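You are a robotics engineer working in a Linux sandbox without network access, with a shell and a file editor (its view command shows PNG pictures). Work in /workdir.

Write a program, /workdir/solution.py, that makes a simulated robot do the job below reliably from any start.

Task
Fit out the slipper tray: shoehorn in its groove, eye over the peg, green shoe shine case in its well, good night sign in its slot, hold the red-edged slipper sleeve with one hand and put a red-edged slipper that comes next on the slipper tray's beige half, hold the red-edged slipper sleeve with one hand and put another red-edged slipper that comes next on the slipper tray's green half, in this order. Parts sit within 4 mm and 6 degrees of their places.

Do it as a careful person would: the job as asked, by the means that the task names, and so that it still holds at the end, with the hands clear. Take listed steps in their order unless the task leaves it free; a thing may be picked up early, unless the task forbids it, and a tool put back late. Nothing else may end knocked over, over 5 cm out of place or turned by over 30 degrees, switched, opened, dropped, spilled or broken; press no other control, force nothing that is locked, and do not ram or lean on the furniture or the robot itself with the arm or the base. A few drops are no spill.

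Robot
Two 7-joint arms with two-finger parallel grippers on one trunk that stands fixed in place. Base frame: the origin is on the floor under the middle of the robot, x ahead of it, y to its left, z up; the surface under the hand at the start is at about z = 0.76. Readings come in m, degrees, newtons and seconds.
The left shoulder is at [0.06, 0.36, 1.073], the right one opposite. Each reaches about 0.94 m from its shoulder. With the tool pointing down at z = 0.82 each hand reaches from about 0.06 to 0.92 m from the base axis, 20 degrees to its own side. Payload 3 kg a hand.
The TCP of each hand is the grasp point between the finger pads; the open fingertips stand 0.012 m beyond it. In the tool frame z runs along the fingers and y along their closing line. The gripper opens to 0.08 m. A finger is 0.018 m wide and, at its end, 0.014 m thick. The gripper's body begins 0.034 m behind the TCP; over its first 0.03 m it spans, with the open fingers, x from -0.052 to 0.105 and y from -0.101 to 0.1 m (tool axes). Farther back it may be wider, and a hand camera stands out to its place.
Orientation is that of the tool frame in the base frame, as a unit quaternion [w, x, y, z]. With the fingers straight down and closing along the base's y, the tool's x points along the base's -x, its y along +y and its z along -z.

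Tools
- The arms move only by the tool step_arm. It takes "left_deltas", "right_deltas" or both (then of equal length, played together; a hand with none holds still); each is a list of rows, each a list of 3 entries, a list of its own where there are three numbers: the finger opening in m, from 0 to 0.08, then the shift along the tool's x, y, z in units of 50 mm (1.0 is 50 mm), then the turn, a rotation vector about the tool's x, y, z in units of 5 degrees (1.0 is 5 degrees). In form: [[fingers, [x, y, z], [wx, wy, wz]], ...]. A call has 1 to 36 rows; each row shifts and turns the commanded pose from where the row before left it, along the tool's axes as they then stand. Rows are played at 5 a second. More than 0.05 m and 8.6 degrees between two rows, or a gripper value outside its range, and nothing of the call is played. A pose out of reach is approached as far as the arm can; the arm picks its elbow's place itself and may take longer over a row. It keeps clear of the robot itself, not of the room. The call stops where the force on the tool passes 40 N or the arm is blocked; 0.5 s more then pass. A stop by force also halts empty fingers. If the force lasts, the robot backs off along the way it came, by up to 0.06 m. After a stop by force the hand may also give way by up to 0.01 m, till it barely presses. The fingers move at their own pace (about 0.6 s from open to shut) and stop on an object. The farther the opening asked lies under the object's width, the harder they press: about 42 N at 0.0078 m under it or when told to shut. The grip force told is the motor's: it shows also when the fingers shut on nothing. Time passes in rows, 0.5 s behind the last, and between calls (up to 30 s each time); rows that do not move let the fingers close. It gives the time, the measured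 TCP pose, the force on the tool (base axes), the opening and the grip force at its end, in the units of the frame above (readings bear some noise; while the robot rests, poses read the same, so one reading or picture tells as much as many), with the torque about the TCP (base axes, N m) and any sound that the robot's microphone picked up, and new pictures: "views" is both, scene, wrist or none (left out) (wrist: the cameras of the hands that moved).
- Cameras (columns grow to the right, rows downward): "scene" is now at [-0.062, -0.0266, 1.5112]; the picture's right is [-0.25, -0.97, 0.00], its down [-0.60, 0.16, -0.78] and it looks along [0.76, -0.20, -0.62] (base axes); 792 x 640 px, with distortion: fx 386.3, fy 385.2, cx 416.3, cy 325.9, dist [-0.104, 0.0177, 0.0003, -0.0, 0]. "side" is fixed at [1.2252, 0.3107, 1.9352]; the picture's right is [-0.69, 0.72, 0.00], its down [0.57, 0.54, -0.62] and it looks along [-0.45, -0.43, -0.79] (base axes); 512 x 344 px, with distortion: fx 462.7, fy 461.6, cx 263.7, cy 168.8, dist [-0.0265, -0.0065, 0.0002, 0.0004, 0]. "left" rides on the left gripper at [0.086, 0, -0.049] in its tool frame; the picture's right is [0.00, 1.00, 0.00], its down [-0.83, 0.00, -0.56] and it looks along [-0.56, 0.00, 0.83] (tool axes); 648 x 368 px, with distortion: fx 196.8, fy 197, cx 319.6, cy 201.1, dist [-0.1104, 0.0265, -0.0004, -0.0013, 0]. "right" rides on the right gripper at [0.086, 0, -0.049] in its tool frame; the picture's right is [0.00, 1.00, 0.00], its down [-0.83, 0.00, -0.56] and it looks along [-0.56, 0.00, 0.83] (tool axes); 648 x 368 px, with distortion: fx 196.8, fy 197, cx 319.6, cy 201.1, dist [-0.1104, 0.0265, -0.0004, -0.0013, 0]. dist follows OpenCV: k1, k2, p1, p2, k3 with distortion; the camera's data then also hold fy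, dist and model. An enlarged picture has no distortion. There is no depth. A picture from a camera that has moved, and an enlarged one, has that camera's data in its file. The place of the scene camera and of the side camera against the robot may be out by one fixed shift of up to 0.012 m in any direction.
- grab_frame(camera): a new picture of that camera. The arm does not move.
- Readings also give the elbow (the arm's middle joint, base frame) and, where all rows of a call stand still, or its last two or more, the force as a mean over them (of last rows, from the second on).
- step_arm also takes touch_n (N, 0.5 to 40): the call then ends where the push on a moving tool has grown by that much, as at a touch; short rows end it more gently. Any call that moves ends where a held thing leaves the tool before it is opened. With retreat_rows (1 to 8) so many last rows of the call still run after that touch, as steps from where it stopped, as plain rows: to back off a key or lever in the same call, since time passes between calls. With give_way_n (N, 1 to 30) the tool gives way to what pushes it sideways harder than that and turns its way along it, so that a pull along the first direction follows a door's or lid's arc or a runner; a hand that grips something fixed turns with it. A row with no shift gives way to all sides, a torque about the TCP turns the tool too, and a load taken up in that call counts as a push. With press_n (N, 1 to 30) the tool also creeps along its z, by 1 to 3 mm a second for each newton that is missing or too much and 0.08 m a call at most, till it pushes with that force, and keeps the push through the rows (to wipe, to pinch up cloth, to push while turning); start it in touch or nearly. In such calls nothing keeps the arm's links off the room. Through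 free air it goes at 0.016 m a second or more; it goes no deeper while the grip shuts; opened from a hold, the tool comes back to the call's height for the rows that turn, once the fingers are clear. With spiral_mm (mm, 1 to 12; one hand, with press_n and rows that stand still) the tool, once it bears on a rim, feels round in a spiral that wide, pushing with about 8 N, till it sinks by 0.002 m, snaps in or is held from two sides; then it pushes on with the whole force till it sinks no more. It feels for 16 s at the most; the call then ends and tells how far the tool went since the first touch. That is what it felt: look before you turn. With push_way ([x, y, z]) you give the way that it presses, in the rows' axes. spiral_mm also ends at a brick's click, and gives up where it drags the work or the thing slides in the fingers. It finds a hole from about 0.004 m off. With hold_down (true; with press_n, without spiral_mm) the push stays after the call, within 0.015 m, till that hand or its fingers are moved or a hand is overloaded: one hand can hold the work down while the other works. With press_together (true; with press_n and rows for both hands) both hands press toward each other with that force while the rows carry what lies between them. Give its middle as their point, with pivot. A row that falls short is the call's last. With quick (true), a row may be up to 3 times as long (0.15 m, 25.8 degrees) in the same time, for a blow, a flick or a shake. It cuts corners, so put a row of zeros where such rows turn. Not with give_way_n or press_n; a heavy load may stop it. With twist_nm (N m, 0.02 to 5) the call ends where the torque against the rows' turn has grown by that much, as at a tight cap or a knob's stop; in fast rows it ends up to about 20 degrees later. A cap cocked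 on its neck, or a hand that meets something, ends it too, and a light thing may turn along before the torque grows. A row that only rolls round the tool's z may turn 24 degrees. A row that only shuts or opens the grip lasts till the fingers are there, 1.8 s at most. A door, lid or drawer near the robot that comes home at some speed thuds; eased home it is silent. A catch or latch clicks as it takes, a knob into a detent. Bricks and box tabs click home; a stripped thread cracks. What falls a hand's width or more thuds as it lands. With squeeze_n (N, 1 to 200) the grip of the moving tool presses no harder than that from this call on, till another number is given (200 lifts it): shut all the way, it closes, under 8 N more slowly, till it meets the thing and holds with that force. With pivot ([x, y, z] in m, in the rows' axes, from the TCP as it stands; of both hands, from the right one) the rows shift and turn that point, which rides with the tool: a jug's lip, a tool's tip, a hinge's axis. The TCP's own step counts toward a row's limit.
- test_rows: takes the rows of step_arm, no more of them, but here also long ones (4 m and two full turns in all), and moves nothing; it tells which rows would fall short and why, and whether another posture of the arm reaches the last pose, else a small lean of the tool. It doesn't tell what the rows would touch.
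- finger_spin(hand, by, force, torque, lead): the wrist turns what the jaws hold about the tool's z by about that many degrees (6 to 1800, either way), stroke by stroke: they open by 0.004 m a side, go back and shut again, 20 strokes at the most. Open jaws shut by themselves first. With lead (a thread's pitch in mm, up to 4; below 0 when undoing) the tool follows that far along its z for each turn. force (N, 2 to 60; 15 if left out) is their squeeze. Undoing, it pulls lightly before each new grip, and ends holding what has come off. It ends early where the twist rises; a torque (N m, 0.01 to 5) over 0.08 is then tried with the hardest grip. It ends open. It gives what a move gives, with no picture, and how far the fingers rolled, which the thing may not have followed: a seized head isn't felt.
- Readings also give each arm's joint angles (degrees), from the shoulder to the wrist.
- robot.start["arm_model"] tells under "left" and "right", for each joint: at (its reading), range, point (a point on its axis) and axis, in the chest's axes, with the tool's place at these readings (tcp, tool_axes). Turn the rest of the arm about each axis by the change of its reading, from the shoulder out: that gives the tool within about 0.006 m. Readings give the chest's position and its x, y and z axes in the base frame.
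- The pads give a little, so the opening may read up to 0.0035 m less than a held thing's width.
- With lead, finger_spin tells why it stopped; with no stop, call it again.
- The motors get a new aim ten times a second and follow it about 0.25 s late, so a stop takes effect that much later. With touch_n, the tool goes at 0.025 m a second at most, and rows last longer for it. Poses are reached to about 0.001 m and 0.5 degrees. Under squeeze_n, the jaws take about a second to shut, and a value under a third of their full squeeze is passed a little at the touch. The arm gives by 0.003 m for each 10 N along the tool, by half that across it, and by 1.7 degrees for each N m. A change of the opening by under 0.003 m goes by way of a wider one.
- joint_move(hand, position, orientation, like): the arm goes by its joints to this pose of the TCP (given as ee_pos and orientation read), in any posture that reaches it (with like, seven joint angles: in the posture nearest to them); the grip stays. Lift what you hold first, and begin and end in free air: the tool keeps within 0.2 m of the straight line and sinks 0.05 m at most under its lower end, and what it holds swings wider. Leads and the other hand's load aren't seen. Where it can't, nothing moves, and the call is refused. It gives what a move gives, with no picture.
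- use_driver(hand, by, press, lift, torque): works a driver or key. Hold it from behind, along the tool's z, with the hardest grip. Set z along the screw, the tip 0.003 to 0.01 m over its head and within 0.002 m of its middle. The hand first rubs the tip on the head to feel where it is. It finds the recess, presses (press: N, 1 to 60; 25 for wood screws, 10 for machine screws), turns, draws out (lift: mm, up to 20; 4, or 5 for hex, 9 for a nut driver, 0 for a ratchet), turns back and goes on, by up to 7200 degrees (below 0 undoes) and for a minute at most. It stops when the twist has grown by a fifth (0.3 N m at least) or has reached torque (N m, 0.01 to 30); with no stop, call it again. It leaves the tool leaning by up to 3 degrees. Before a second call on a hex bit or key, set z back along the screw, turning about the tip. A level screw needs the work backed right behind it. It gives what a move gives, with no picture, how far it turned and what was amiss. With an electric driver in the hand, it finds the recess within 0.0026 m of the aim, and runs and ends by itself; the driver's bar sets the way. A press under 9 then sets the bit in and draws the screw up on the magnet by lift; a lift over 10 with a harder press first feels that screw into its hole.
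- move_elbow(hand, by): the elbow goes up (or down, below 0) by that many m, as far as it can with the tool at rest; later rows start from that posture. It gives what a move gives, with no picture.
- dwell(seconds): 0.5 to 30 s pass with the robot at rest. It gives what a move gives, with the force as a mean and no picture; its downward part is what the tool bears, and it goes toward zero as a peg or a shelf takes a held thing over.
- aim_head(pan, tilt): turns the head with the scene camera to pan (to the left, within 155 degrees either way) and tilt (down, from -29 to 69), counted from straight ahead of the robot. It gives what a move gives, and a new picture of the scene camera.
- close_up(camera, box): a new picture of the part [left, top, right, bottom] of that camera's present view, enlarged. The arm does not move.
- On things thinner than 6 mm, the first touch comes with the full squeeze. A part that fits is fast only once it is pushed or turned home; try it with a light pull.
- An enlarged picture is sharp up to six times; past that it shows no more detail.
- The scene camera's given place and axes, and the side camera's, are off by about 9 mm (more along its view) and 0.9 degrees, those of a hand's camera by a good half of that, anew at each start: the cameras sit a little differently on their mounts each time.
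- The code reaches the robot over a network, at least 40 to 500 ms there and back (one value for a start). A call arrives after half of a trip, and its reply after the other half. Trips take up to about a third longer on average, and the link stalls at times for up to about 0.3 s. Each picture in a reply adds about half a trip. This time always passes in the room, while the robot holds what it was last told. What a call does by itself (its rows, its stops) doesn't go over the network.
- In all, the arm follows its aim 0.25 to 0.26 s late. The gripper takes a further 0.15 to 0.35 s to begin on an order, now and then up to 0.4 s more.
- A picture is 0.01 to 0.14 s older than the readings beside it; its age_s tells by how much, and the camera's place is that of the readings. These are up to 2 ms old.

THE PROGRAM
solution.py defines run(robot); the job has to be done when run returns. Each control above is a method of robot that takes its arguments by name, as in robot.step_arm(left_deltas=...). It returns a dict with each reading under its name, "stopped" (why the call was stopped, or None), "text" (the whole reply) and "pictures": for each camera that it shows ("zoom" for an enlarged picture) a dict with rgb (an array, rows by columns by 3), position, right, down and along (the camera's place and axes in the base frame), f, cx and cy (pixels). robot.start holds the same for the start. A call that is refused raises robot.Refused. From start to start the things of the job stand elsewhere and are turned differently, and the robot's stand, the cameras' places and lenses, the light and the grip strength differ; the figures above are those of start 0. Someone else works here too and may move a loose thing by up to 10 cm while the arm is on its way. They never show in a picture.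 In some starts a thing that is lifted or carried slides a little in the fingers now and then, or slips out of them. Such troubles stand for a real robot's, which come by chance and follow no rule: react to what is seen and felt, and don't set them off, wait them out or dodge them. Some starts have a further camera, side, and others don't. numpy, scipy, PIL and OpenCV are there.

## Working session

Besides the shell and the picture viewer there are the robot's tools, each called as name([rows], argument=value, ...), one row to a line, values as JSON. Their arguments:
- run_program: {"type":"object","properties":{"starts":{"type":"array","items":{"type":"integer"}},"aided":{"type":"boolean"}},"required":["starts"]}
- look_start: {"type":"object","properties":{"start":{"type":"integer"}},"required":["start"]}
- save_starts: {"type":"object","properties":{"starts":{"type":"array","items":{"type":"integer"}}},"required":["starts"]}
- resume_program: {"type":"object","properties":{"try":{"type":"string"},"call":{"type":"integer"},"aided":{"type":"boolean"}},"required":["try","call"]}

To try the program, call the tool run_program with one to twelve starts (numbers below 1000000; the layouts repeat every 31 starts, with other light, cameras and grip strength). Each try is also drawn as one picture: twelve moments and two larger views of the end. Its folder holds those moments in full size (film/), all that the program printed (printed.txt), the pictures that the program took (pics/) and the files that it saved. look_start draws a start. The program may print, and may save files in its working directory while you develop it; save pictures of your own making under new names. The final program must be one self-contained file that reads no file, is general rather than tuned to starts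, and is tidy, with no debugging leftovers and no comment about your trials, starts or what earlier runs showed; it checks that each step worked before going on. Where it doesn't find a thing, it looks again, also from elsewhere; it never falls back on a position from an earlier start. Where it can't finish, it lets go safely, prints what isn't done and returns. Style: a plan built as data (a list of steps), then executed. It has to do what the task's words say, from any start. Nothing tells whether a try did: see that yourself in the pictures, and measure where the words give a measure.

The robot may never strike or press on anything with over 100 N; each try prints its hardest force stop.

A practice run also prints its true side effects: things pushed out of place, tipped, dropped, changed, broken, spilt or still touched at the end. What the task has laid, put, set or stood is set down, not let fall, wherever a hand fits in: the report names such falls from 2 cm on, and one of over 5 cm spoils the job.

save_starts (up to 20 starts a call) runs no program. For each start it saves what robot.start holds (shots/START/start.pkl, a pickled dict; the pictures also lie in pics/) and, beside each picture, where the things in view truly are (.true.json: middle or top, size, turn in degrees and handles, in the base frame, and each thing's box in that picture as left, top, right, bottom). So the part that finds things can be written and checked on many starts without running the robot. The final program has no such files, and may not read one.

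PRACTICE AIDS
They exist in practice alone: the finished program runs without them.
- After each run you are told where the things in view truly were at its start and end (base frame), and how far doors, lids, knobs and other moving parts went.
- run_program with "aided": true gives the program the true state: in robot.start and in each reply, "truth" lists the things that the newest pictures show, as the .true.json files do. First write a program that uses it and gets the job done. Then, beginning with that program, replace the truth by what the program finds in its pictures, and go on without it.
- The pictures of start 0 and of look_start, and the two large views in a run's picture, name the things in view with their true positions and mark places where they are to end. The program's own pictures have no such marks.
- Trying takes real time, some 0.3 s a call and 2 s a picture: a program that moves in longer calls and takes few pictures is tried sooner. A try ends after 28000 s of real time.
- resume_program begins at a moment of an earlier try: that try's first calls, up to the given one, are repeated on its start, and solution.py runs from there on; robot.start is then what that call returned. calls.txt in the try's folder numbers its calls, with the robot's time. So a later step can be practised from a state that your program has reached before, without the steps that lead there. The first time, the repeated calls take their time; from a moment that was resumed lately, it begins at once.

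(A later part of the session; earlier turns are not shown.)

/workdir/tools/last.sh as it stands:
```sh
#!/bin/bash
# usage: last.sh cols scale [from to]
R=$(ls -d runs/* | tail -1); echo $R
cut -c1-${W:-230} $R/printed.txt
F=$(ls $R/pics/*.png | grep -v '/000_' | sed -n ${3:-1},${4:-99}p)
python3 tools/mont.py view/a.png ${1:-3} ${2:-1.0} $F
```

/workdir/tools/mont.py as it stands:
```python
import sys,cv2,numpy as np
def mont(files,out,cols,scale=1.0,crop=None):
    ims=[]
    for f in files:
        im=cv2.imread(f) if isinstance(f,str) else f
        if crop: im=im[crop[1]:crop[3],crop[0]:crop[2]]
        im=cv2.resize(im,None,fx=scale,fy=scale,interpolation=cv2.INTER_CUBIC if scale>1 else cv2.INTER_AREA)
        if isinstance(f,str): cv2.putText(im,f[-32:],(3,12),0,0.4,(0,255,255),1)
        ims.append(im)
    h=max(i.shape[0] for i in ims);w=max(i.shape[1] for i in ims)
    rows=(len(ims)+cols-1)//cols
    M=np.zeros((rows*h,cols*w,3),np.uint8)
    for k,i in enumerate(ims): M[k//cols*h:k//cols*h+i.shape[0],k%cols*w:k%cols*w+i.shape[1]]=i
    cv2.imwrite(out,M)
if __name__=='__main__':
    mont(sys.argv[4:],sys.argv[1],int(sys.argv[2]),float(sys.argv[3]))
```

View /workdir/view/a.png

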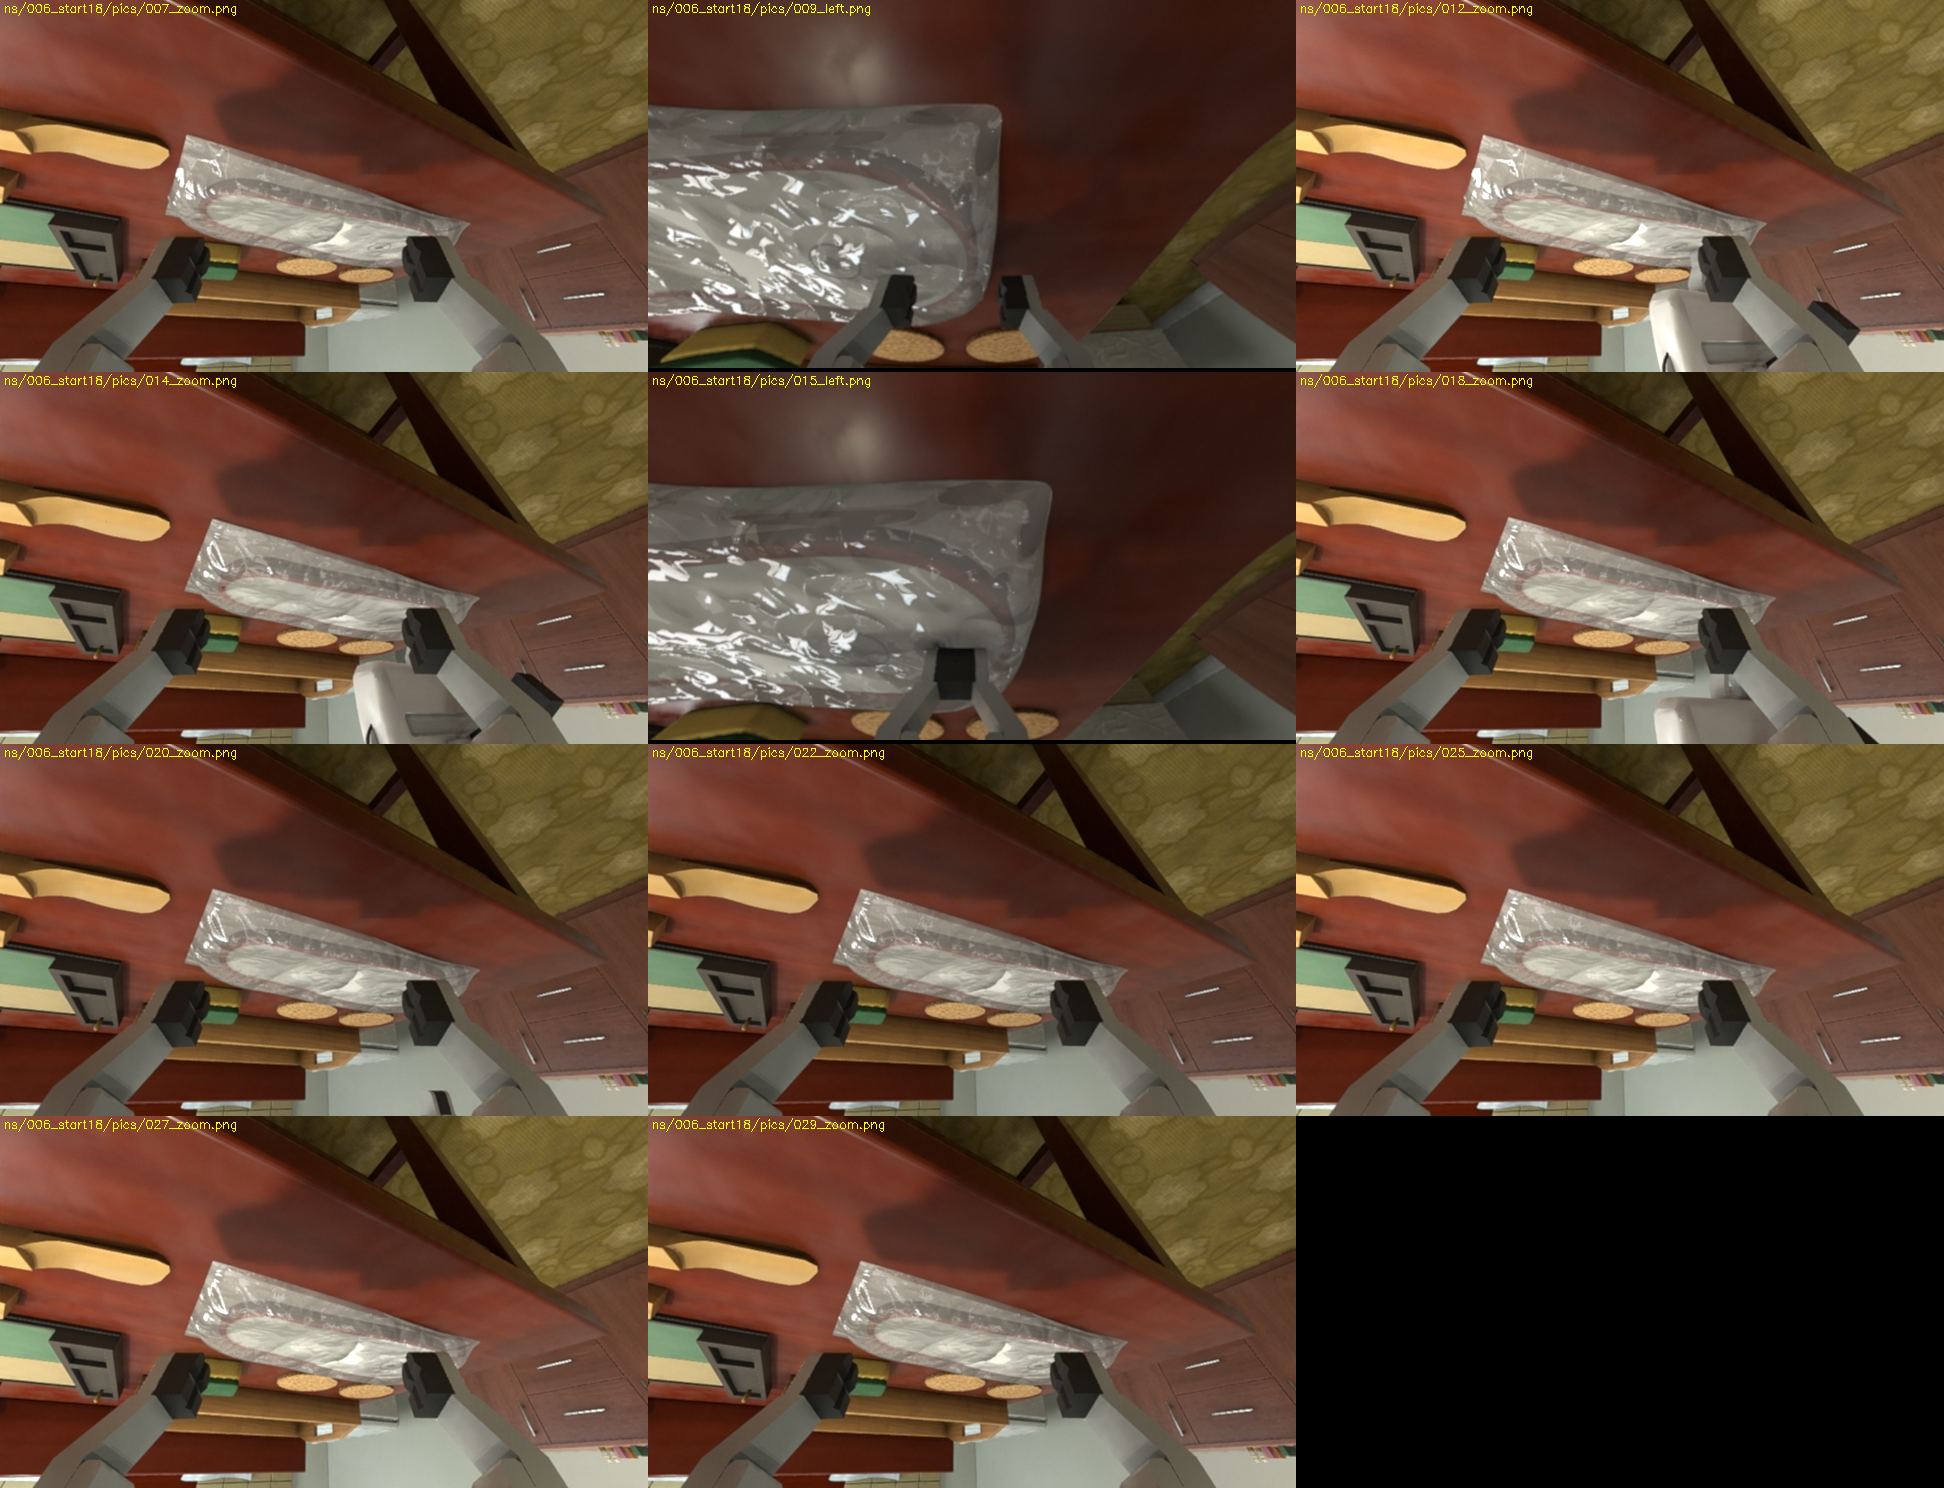

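```bash
cd /workdir; cat > lib0.py <<'E'
import numpy as np, cv2, pickle, json
from scipy.spatial.transform import Rotation as Rot
_LOG=open('log.txt','w')
def log(*a): print(*a,file=_LOG,flush=True)
def qR(q): return Rot.from_quat([q[1],q[2],q[3],q[0]]).as_matrix()
def Rz(a): return Rot.from_euler('z',a,degrees=True).as_matrix()
def Rx(a): return Rot.from_euler('x',a,degrees=True).as_matrix()
def Ry(a): return Rot.from_euler('y',a,degrees=True).as_matrix()
DOWN=np.diag([-1.,1.,-1.])
HANDS=('left','right')
class Bot:
    def __init__(s,robot):
        s.r=robot; s.st=robot.start; s.grip={h:(min(0.08,s.st[h+'_grip_width']) if s.st[h+'_grip_force']<3 else 0.) for h in HANDS}
        s.cmd={h:s.pose(h) for h in HANDS}; s.scenepic=None
    def pose(s,h): return np.array(s.st[h+'_ee_pos']),qR(s.st[h+'_orientation'])
    def upd(s,res):
        if 'left_ee_pos' in res: s.st=res
        return res
    def rows(s,h,way,step=0.04,ang=7.):
        p,R=s.cmd[h]; out=[]
        for (p1,R1) in way:
            p1=np.array(p1,float); rv=Rot.from_matrix(R.T@R1).as_rotvec()
            n=max(1,int(np.ceil(max(np.linalg.norm(p1-p)/step,np.degrees(np.linalg.norm(rv))/ang))))
            for i in range(n):
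                Ri=R@Rot.from_rotvec(rv*i/n).as_matrix()
                out.append([s.grip[h],(Ri.T@(p1-p)/n/0.05).tolist(),(np.degrees(rv)/n/5).tolist()])
            p,R=p1,R1
        s.cmd[h]=(p,R)
        return out
    def go(s,h,p,R=None,step=0.04,ang=7.,**k):
        return s.play({h:s.rows(h,[(p,s.cmd[h][1] if R is None else R)],step,ang)},**k)
    def by(s,h,d,**k): return s.go(h,s.cmd[h][0]+np.array(d),**k)
    def go2(s,L,Rr,step=0.04,**k):
        return s.play({'left':s.rows('left',L,step),'right':s.rows('right',Rr,step)},**k)
    def play(s,rows,**k):
        n=max(len(r) for r in rows.values())
        for h in rows: rows[h]=rows[h]+[[s.grip[h],[0,0,0],[0,0,0]]]*(n-len(rows[h]))
        for i in range(0,n,36):
            res=s.upd(s.r.step_arm(**{h+'_deltas':r[i:i+36] for h,r in rows.items()},**k))
            if res['stopped']: log('STOP',res['stopped']); break
        for h in rows:
            if res['stopped'] or 'press_n' in k or np.linalg.norm(s.pose(h)[0]-s.cmd[h][0])>0.006: s.cmd[h]=(s.pose(h)[0],s.cmd[h][1] if Rot.from_matrix(s.cmd[h][1].T@s.pose(h)[1]).magnitude()<0.02 else s.pose(h)[1])
        return res
    def fingers(s,h,w,n=1,**k):
        s.grip[h]=w
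        return s.play({h:[[w,[0,0,0],[0,0,0]]]*n},**k)
    def show(s,h,tag=''):
        p,R=s.pose(h); log(tag,h[0],'t',s.st['clock'],np.round(p,4),np.round(Rot.from_matrix(R@DOWN.T).as_euler('zyx',degrees=True),0),'F',s.st[h+'_wrist_force'],'w',s.st[h+'_grip_width'],s.st[h+'_grip_force'])
    def head(s,pan,tilt):
        r=s.upd(s.r.aim_head(pan=pan,tilt=tilt)); s.scenepic=r['pictures']['scene']; return r
    def zoom(s,P,half=90,cam='scene'):
        pic=s.scenepic if cam=='scene' and s.scenepic else s.r.start['pictures'].get(cam) or s.r.grab_frame(camera=cam)['pictures'][cam]
        v=np.array(P)-pic['position']; z=v@pic['along']; u=pic['cx']+pic['f']*(v@pic['right'])/z; w=pic['cy']+pic['f']*(v@pic['down'])/z
        return s.r.close_up(camera=cam,box=[int(u-half),int(w-half*.7),int(u+half),int(w+half*.7)])
def keep(res,name):
    pickle.dump({k:v for k,v in res.items() if k!='text'},open(name+'.pkl','wb'))
def tr(res,*names):
    for t in res.get('truth') or []:
        if any(n in t['name'] for n in names) and 'grey' not in t['name']:
            log('    ',t['name'][-7:],t.get('centre',t.get('top')),' '.join('%d,%d,%d'%tuple(np.round(np.array(c)*1000)) for c in t.get('corners',[])),t.get('top_z',''),t.get('yaw',''),t.get('tilt',''))
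E
sed -i 's/printed.txt/log.txt/' tools/last.sh
cat > exp1.py <<'E'
def run(robot):
    b=Bot(robot)
    y0=-0.03
    R=Rz(-45)@DOWN
    c=np.array([0.517+0.018,y0+0.312-0.018,0])
    b.grip['left']=0.03
    b.go2([(c+[0,0,0.80],R)],[((0.45,-0.4,1.0),DOWN)])
    b.head(10,48)
    def look(tag):
        r=b.zoom((0.59,0.13,0.82),110); b.show('left',tag); tr(r,'red-edged')
    robot.grab_frame(camera='left')
    r=b.go('left',c+[0,0,0.768],touch_n=3); b.show('left'); robot.grab_frame(camera='left')
    r=b.fingers('left',0.0,6,press_n=4); look('shut'); robot.grab_frame(camera='left')
    b.by('left',(0,0,0.03),step=0.01); robot.grab_frame(camera='left'); look('lift')
    for dx,dy,z in [(0.54,0.275,0.88),(0.55,0.24,0.95),(0.56,0.20,1.0),(0.57,0.17,1.04),(0.57,0.17,1.08)]:
        b.go('left',(dx,y0+dy,z),step=0.015); look('lift')
        if z<0.96 and b.st['left_grip_width']<0: break
E
cat lib0.py exp1.py > solution.py
```

```text
(no output)
```

run_program(starts=[18], aided=true)

```text
start 18: the program ran to its end; ended at 22 s after 21 calls; force stops 0; side effects: none; picture: runs/007_start18/film.png
truly, at the start (base frame, m): shoehorn middle [0.556, -0.119, 0.768], turned -171.0 degrees; shoe shine case middle [0.601, -0.33, 0.773], turned 72.0 degrees; good night sign middle [0.638, -0.186, 0.792], turned -106.0 degrees; red-edged slipper middle [0.59, 0.145, 0.764]; red-edged slipper sleeve middle [0.59, 0.124, 0.769]; slipper tray's beige half top [0.89, -0.274, 0.765], turned -90.0 degrees; red-edged slipper middle [0.59, 0.146, 0.773]; slipper tray's green half top [0.759, -0.274, 0.765], turned -90.0 degrees; coaster middle [0.76, 0.195, 0.763], turned -90.0 degrees; coaster middle [0.76, 0.32, 0.763], turned -90.0 degrees; sponge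 middle [0.755, 0.03, 0.776]; sign holder middle [0.638, -0.186, 0.767], turned -106.0 degrees; wooden tray middle [0.99, 0.165, 0.791], turned -90.0 degrees
truly, at the end (base frame, m): shoehorn middle [0.556, -0.119, 0.768], turned -171.0 degrees; shoe shine case middle [0.601, -0.33, 0.773], turned 72.0 degrees; good night sign middle [0.638, -0.186, 0.792], turned -106.0 degrees; red-edged slipper middle [0.592, 0.14, 0.764]; red-edged slipper sleeve middle [0.59, 0.123, 0.769]; slipper tray's beige half top [0.89, -0.274, 0.765], turned -90.0 degrees; red-edged slipper middle [0.588, 0.139, 0.773]; slipper tray's green half top [0.759, -0.274, 0.765], turned -90.0 degrees; sign holder middle [0.638, -0.186, 0.767], turned -106.0 degrees; sponge middle [0.755, 0.03, 0.776]; coaster middle [0.76, 0.195, 0.763], turned -90.0 degrees; coaster middle [0.76, 0.32, 0.763], turned -90.0 degrees
```

```bash
cd /workdir; tools/last.sh 3 0.8 2 13
```

```text
runs/007_start18
STOP stopped in row 1 (left hand): the force on the tool changed by as much as was asked; the commanded pose now lies on the row's line, as far along as the tool got
 l t 6.1 [0.5362 0.2649 0.7749] [-45.   0.   0.] F [-0.3, -1.3, 0.3] w 0.0303 0.1
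shut l t 9.3 [0.5368 0.2644 0.7733] [-45.   0.  -0.] F [-1.3, 0.3, 4.6] w 0.0 23.3
     slipper [0.592, 0.14, 0.764] 625,5,763 632,251,765 552,251,765 559,5,763 0.77  
      sleeve [0.588, 0.126, 0.779] 644,-26,793 656,281,775 516,278,763 541,-26,795 0.842  
     slipper [0.588, 0.139, 0.773] 633,248,776 554,252,773 548,6,769 614,2,771 0.78  
lift l t 11.5 [0.5344 0.2648 0.8024] [-45.   0.   0.] F [-0.1, 0.0, -0.5] w 0.0 24.2
     slipper [0.592, 0.14, 0.764] 625,5,763 632,251,765 552,251,765 559,5,763 0.77  
      sleeve [0.589, 0.123, 0.77] 665,-29,764 659,283,762 516,278,771 519,-32,760 0.788  
     slipper [0.588, 0.139, 0.773] 633,248,777 553,252,774 548,6,769 614,2,772 0.78  
lift l t 14.0 [0.5385 0.2445 0.8786] [-45.   0.   0.] F [1.1, 0.3, 0.5] w 0.0 24.0
     slipper [0.592, 0.14, 0.764] 625,5,763 632,251,765 552,251,765 559,5,763 0.77  
      sleeve [0.59, 0.123, 0.769] 665,-30,762 659,283,762 516,278,771 519,-32,760 0.787  
     slipper [0.588, 0.139, 0.773] 633,248,777 553,252,774 548,6,769 614,2,772 0.78  
lift l t 16.4 [0.5498 0.2106 0.9485] [-45.   0.   0.] F [0.8, 0.3, -0.7] w 0.0 23.6
     slipper [0.592, 0.14, 0.764] 625,5,763 632,251,765 552,251,765 559,5,763 0.77  
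      sleeve [0.59, 0.123, 0.769] 665,-30,762 659,283,762 516,278,771 519,-32,760 0.787  
     slipper [0.588, 0.139, 0.773] 633,248,777 553,252,774 548,6,769 614,2,772 0.78  
lift l t 18.4 [0.5609 0.1703 0.9992] [-45.   0.   0.] F [0.2, 0.4, -0.3] w 0.0 24.2
     slipper [0.592, 0.14, 0.764] 625,5,763 632,251,765 552,251,765 559,5,763 0.77  
      sleeve [0.59, 0.123, 0.769] 665,-30,762 659,283,762 516,278,771 519,-32,760 0.787  
     slipper [0.588, 0.139, 0.773] 633,248,777 553,252,774 548,6,769 614,2,772 0.78  
lift l t 20.3 [0.5708 0.1394 1.0384] [-45.   0.   0.] F [-0.1, -0.2, -0.2] w 0.0 23.6
     slipper [0.592, 0.14, 0.764] 625,5,763 632,251,765 552,251,765 559,5,763 0.77  
      sleeve [0.59, 0.123, 0.769] 665,-30,762 659,283,762 516,278,771 519,-32,760 0.787  
     slipper [0.588, 0.139, 0.773] 633,248,777 553,252,774 548,6,769 614,2,772 0.78  
lift l t 21.9 [0.5721 0.1404 1.0786] [-45.   0.   0.] F [0.5, 0.6, -0.6] w 0.0 23.7
     slipper [0.592, 0.14, 0.764] 625,5,763 632,251,765 552,251,765 559,5,763 0.77  
      sleeve [0.59, 0.123, 0.769] 665,-30,762 659,283,762 516,278,771 519,-32,760 0.787  
     slipper [0.588, 0.139, 0.773] 633,248,777 553,252,774 548,6,769 614,2,772 0.78  
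```

View /workdir/view/a.png

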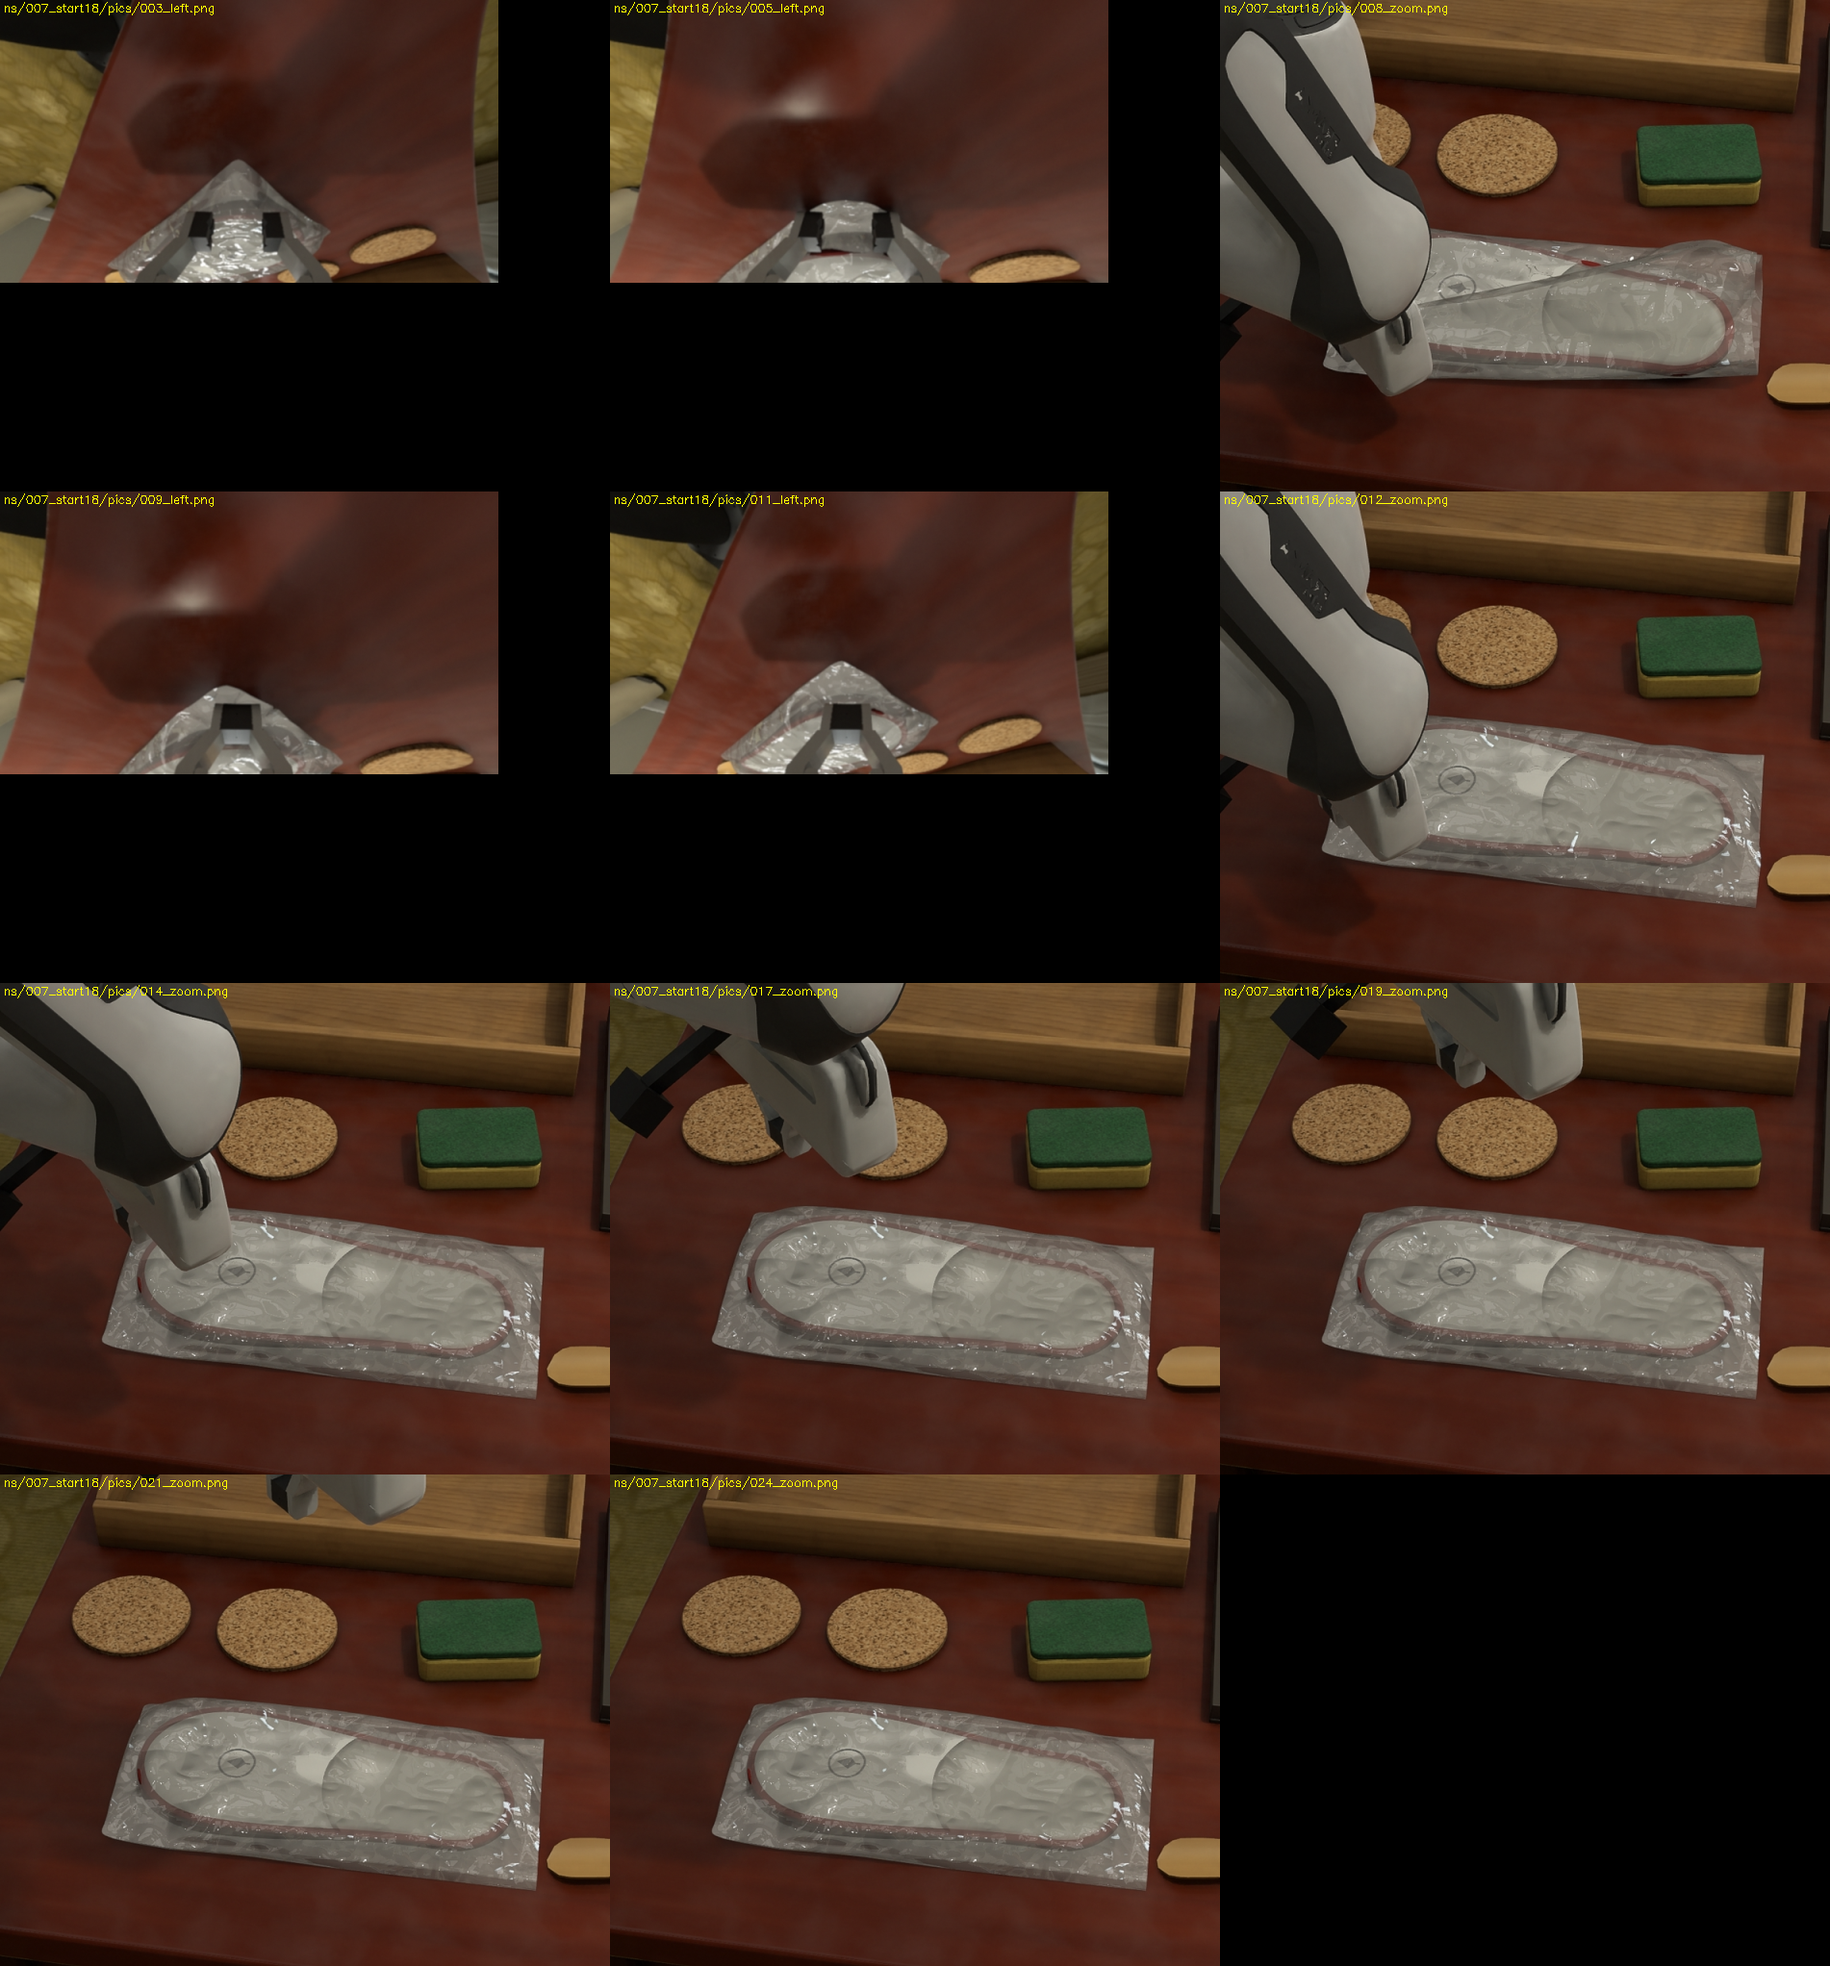

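```bash
cd /workdir; python3 - <<'E'
import pickle
d={s:pickle.load(open(f'shots/{s}/start.pkl','rb'))['left_ee_pos'] for s in range(31)}
open('lib0.py','a').write('STARTS=%r\ndef which(robot): return min(STARTS,key=lambda s:np.linalg.norm(np.array(STARTS[s])-robot.start["left_ee_pos"]))\n'%d)
open('lib0.py','a').write('''def thing(res,name,k=0):
    L=sorted([t for t in res["truth"] if t["name"]==name],key=lambda t:-t.get("centre",t.get("top"))[2]); return L[k] if L else None
''')
E
cat > tools/lastn.sh <<'E'
#!/bin/bash
# usage: lastn.sh n cols scale pattern
F=""
for R in $(ls -d runs/* | tail -$1); do echo $R; grep -v "^STOP.*as much as was asked" $R/log.txt | cut -c1-${W:-200}; F="$F $(ls $R/pics/*${4:-zoom}*.png | grep -v '/000_')"; done
python3 tools/mont.py view/a.png $2 $3 $F
E
chmod +x tools/lastn.sh
cat > exp1.py <<'E'
def run(robot):
    b=Bot(robot); s=which(robot)
    y0=thing(robot.start,'red-edged slipper sleeve')['centre'][1]-0.154
    V={0:((0.535,0.294),-45,0.0,4),1:((0.59,0.312),0,0.0,4),2:((0.53,0.14),0,0.06,6),3:((0.59,0.25),-90,0.06,6),4:((0.518,0.2),-90,0.05,6),5:((0.59,0.018),-90,0.06,5)}[s]
    (x,y),a,w,F=V; log(V)
    R=Rz(a)@DOWN; c=np.array([x,y0+y,0])
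    b.grip['left']=w
    b.go2([(c+[0,0,0.9],R),(c+[0,0,0.805],R)],[((0.45,-0.45,1.05),DOWN)])
    b.head(10,48)
    def look(tag):
        r=b.zoom((0.59,y0+0.14,0.80),90); b.show('left',tag); tr(r,'sleeve')
    r=b.go('left',c+[0,0,0.768],touch_n=3); r=b.fingers('left',w,6,press_n=F); look('press')
    if w: r=b.fingers('left',0.0,6,press_n=F)
    else: r=b.fingers('left',0.0,6,press_n=12)
    look('shut')
    b.by('left',(0,0,0.03),step=0.01); look('lift')
    b.by('left',(0,0,0.05),step=0.01); look('lift')
E
cat lib0.py exp1.py > solution.py
```

```text
(no output)
```

run_program(starts=[0,1,2,3,4,5], aided=true)

```text
start 0: the program ran to its end; ended at 18 s after 11 calls; force stops 0; side effects: none; picture: runs/008_start0/film.png
truly, at the start (base frame, m): shoehorn middle [0.48, -0.258, 0.768], turned -5.0 degrees; shoe shine case middle [0.607, -0.334, 0.773], turned 150.0 degrees; good night sign middle [0.598, -0.147, 0.792], turned -112.0 degrees; red-edged slipper middle [0.59, 0.096, 0.773]; red-edged slipper sleeve middle [0.59, 0.074, 0.769]; slipper tray's beige half top [0.89, -0.324, 0.765], turned -90.0 degrees; red-edged slipper middle [0.59, 0.095, 0.764]; slipper tray's green half top [0.759, -0.324, 0.765], turned -90.0 degrees; coaster middle [0.76, 0.145, 0.763], turned -90.0 degrees; sign holder middle [0.598, -0.147, 0.767], turned -112.0 degrees; coaster middle [0.76, 0.27, 0.763], turned -90.0 degrees; sponge middle [0.755, -0.02, 0.776]
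truly, at the end (base frame, m): shoehorn middle [0.48, -0.258, 0.768], turned -5.0 degrees; shoe shine case middle [0.607, -0.334, 0.773], turned 150.0 degrees; good night sign middle [0.598, -0.147, 0.792], turned -112.0 degrees; red-edged slipper middle [0.589, 0.091, 0.773]; red-edged slipper sleeve middle [0.588, 0.075, 0.769]; slipper tray's beige half top [0.89, -0.324, 0.765], turned -90.0 degrees; red-edged slipper middle [0.591, 0.092, 0.764]; slipper tray's green half top [0.759, -0.324, 0.765], turned -90.0 degrees; coaster middle [0.76, 0.27, 0.763], turned -90.0 degrees; coaster middle [0.76, 0.145, 0.763], turned -90.0 degrees; sponge middle [0.755, -0.02, 0.776]; sign holder middle [0.598, -0.147, 0.767], turned -112.0 degrees

start 1: the program ran to its end; ended at 19 s after 11 calls; force stops 0; side effects: none; picture: runs/008_start1/film.png
truly, at the start (base frame, m): shoehorn middle [0.496, -0.08, 0.768], turned -20.0 degrees; shoe shine case middle [0.633, -0.253, 0.773], turned 14.0 degrees; good night sign middle [0.594, -0.062, 0.792], turned -109.0 degrees; red-edged slipper middle [0.59, 0.195, 0.764]; red-edged slipper sleeve middle [0.59, 0.174, 0.769]; slipper tray's beige half top [0.89, -0.224, 0.765], turned -90.0 degrees; red-edged slipper middle [0.59, 0.196, 0.773]; slipper tray's green half top [0.759, -0.224, 0.765], turned -90.0 degrees; sponge middle [0.755, 0.08, 0.776]; coaster middle [0.76, 0.245, 0.763], turned -90.0 degrees; coaster middle [0.76, 0.37, 0.763], turned -90.0 degrees; sign holder middle [0.594, -0.062, 0.767], turned -109.0 degrees
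truly, at the end (base frame, m): shoehorn middle [0.496, -0.08, 0.768], turned -20.0 degrees; shoe shine case middle [0.633, -0.253, 0.773], turned 14.0 degrees; good night sign middle [0.594, -0.062, 0.792], turned -109.0 degrees; red-edged slipper middle [0.589, 0.194, 0.764]; red-edged slipper sleeve middle [0.589, 0.174, 0.769]; slipper tray's beige half top [0.89, -0.224, 0.765], turned -90.0 degrees; red-edged slipper middle [0.59, 0.195, 0.773]; slipper tray's green half top [0.759, -0.224, 0.765], turned -90.0 degrees; coaster middle [0.76, 0.37, 0.763], turned -90.0 degrees; coaster middle [0.76, 0.245, 0.763], turned -90.0 degrees; sponge middle [0.755, 0.08, 0.776]; sign holder middle [0.594, -0.062, 0.767], turned -109.0 degrees; wooden tray middle [0.99, 0.215, 0.791], turned -90.0 degrees; slipper sleeve middle [0.774, -0.559, 0.769]; grey-edged slipper middle [0.776, -0.58, 0.776]

start 2: the program ran to its end; ended at 17 s after 11 calls; force stops 0; side effects: turndown sleeve is still touched; picture: runs/008_start2/film.png
truly, at the start (base frame, m): shoehorn middle [0.519, -0.161, 0.768], turned -175.0 degrees; shoe shine case middle [0.628, -0.274, 0.773], turned -114.0 degrees; good night sign middle [0.625, -0.091, 0.792], turned -75.0 degrees; red-edged slipper middle [0.59, 0.146, 0.773]; red-edged slipper sleeve middle [0.59, 0.124, 0.769]; slipper tray's beige half top [0.89, -0.274, 0.765], turned -90.0 degrees; red-edged slipper middle [0.59, 0.145, 0.764]; slipper tray's green half top [0.759, -0.274, 0.765], turned -90.0 degrees; sponge middle [0.755, 0.03, 0.776]; sign holder middle [0.625, -0.091, 0.767], turned -75.0 degrees; coaster middle [0.76, 0.195, 0.763], turned -90.0 degrees; coaster middle [0.76, 0.32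, 0.763], turned -90.0 degrees
truly, at the end (base frame, m): shoehorn middle [0.519, -0.161, 0.768], turned -175.0 degrees; shoe shine case middle [0.628, -0.274, 0.773], turned -114.0 degrees; good night sign middle [0.625, -0.091, 0.792], turned -75.0 degrees; red-edged slipper middle [0.59, 0.132, 0.8]; red-edged slipper sleeve middle [0.576, 0.115, 0.805]; slipper tray's beige half top [0.89, -0.274, 0.765], turned -90.0 degrees; red-edged slipper middle [0.584, 0.131, 0.793]; slipper tray's green half top [0.759, -0.274, 0.765], turned -90.0 degrees; sign holder middle [0.625, -0.091, 0.767], turned -75.0 degrees; sponge middle [0.755, 0.03, 0.776]; coaster middle [0.76, 0.195, 0.763], turned -90.0 degrees; coaster middle [0.76, 0.32, 0.763], turned -90.0 degrees

start 3: the program ran to its end; ended at 17 s after 11 calls; force stops 0; side effects: turndown sleeve is still touched; picture: runs/008_start3/film.png
truly, at the start (base frame, m): shoehorn middle [0.506, -0.134, 0.768], turned 156.0 degrees; shoe shine case middle [0.489, -0.005, 0.773], turned 44.0 degrees; good night sign middle [0.625, 0.014, 0.792], turned -78.0 degrees; red-edged slipper middle [0.59, 0.245, 0.764]; red-edged slipper sleeve middle [0.59, 0.224, 0.769]; slipper tray's beige half top [0.89, -0.174, 0.765], turned -90.0 degrees; red-edged slipper middle [0.59, 0.246, 0.773]; slipper tray's green half top [0.759, -0.174, 0.765], turned -90.0 degrees; slipper tray middle [0.834, -0.15, 0.775], turned -90.0 degrees; sign holder middle [0.625, 0.014, 0.767], turned -78.0 degrees; sponge middle [0.755, 0.13, 0.776]; slipper sleeve middle [0.774, -0.509, 0.769]; coaster middle [0.76, 0.295, 0.763], turned -90.0 degrees; grey-edged slipper middle [0.776, -0.53, 0.776];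 grey-edged slipper middle [0.774, -0.531, 0.764]; coaster middle [0.76, 0.42, 0.763], turned -90.0 degrees
truly, at the end (base frame, m): shoehorn middle [0.506, -0.134, 0.768], turned 156.0 degrees; shoe shine case middle [0.489, -0.005, 0.773], turned 44.0 degrees; good night sign middle [0.625, 0.014, 0.792], turned -78.0 degrees; red-edged slipper middle [0.589, 0.257, 0.813]; red-edged slipper sleeve middle [0.589, 0.236, 0.824]; slipper tray's beige half top [0.89, -0.174, 0.765], turned -90.0 degrees; red-edged slipper middle [0.589, 0.255, 0.821]; slipper tray's green half top [0.759, -0.174, 0.765], turned -90.0 degrees; coaster middle [0.76, 0.295, 0.763], turned -90.0 degrees; coaster middle [0.76, 0.42, 0.763], turned -90.0 degrees; sponge middle [0.755, 0.13, 0.776]; sign holder middle [0.625, 0.014, 0.767], turned -78.0 degrees; wooden tray middle [0.99, 0.265, 0.791], turned -90.0 degrees; slipper sleeve middle [0.774, -0.509, 0.769]; grey-edged slipper middle [0.776, -0.53, 0.776]; grey-edged slipper middle [0.774, -0.531, 0.764]

start 4: the program ran to its end; ended at 15 s after 11 calls; force stops 0; side effects: turndown sleeve is still touched; picture: runs/008_start4/film.png
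truly, at the start (base frame, m): shoehorn middle [0.496, -0.015, 0.768], turned 158.0 degrees; shoe shine case middle [0.639, -0.148, 0.773], turned 13.0 degrees; good night sign middle [0.591, 0.003, 0.792], turned -80.0 degrees; red-edged slipper middle [0.59, 0.245, 0.764]; red-edged slipper sleeve middle [0.59, 0.224, 0.769]; slipper tray's beige half top [0.89, -0.174, 0.765], turned -90.0 degrees; red-edged slipper middle [0.59, 0.246, 0.773]; slipper tray's green half top [0.759, -0.174, 0.765], turned -90.0 degrees; coaster middle [0.76, 0.295, 0.763], turned -90.0 degrees; coaster middle [0.76, 0.42, 0.763], turned -90.0 degrees; sponge middle [0.755, 0.13, 0.776]; sign holder middle [0.591, 0.003, 0.767], turned -80.0 degrees; slipper tray middle [0.834, -0.15, 0.775], turned -90.0 degrees
truly, at the end (base frame, m): shoehorn middle [0.496, -0.015, 0.768], turned 158.0 degrees; shoe shine case middle [0.639, -0.148, 0.773], turned 13.0 degrees; good night sign middle [0.591, 0.003, 0.792], turned -80.0 degrees; red-edged slipper middle [0.567, 0.247, 0.792]; red-edged slipper sleeve middle [0.561, 0.227, 0.8]; slipper tray's beige half top [0.89, -0.174, 0.765], turned -90.0 degrees; red-edged slipper middle [0.573, 0.246, 0.798]; slipper tray's green half top [0.759, -0.174, 0.765], turned -90.0 degrees; coaster middle [0.76, 0.295, 0.763], turned -90.0 degrees; sponge middle [0.755, 0.13, 0.776]; sign holder middle [0.591, 0.003, 0.767], turned -80.0 degrees; coaster middle [0.76, 0.42, 0.763], turned -90.0 degrees; slipper sleeve middle [0.774, -0.509, 0.769]; grey-edged slipper middle [0.776, -0.53, 0.776]; grey-edged slipper middle [0.774, -0.531, 0.764]

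start 5: the program ran to its end; ended at 20 s after 11 calls; force stops 0; side effects: turndown sleeve is still touched; picture: runs/008_start5/film.png
truly, at the start (base frame, m): shoehorn middle [0.469, 0.039, 0.768], turned 1.0 degrees; shoe shine case middle [0.536, 0.024, 0.773], turned 4.0 degrees; good night sign middle [0.648, 0.0, 0.792], turned -88.0 degrees; red-edged slipper middle [0.59, 0.246, 0.773]; red-edged slipper sleeve middle [0.59, 0.224, 0.769]; slipper tray's beige half top [0.89, -0.174, 0.765], turned -90.0 degrees; red-edged slipper middle [0.59, 0.245, 0.764]; slipper tray's green half top [0.759, -0.174, 0.765], turned -90.0 degrees; coaster middle [0.76, 0.295, 0.763], turned -90.0 degrees; sponge middle [0.755, 0.13, 0.776]; coaster middle [0.76, 0.42, 0.763], turned -90.0 degrees; sign holder middle [0.648, 0.0, 0.767], turned -88.0 degrees; slipper tray middle [0.834, -0.15, 0.775], turned -90.0 degrees; wooden tray middle [0.99, 0.265, 0.791], turned -90.0 degrees
truly, at the end (base frame, m): shoehorn middle [0.469, 0.039, 0.768], turned 1.0 degrees; shoe shine case middle [0.536, 0.024, 0.773], turned 4.0 degrees; good night sign middle [0.648, 0.0, 0.792], turned -88.0 degrees; red-edged slipper middle [0.586, 0.243, 0.803]; red-edged slipper sleeve middle [0.587, 0.216, 0.808]; slipper tray's beige half top [0.89, -0.174, 0.765], turned -90.0 degrees; red-edged slipper middle [0.586, 0.239, 0.795]; slipper tray's green half top [0.759, -0.174, 0.765], turned -90.0 degrees; sign holder middle [0.648, 0.0, 0.767], turned -88.0 degrees; sponge middle [0.755, 0.13, 0.776]; coaster middle [0.76, 0.295, 0.763], turned -90.0 degrees; slipper tray middle [0.834, -0.15, 0.775], turned -90.0 degrees; coaster middle [0.76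, 0.42, 0.763], turned -90.0 degrees; slipper sleeve middle [0.774, -0.509, 0.769]; grey-edged slipper middle [0.776, -0.53, 0.776]; grey-edged slipper middle [0.774, -0.531, 0.764]
```

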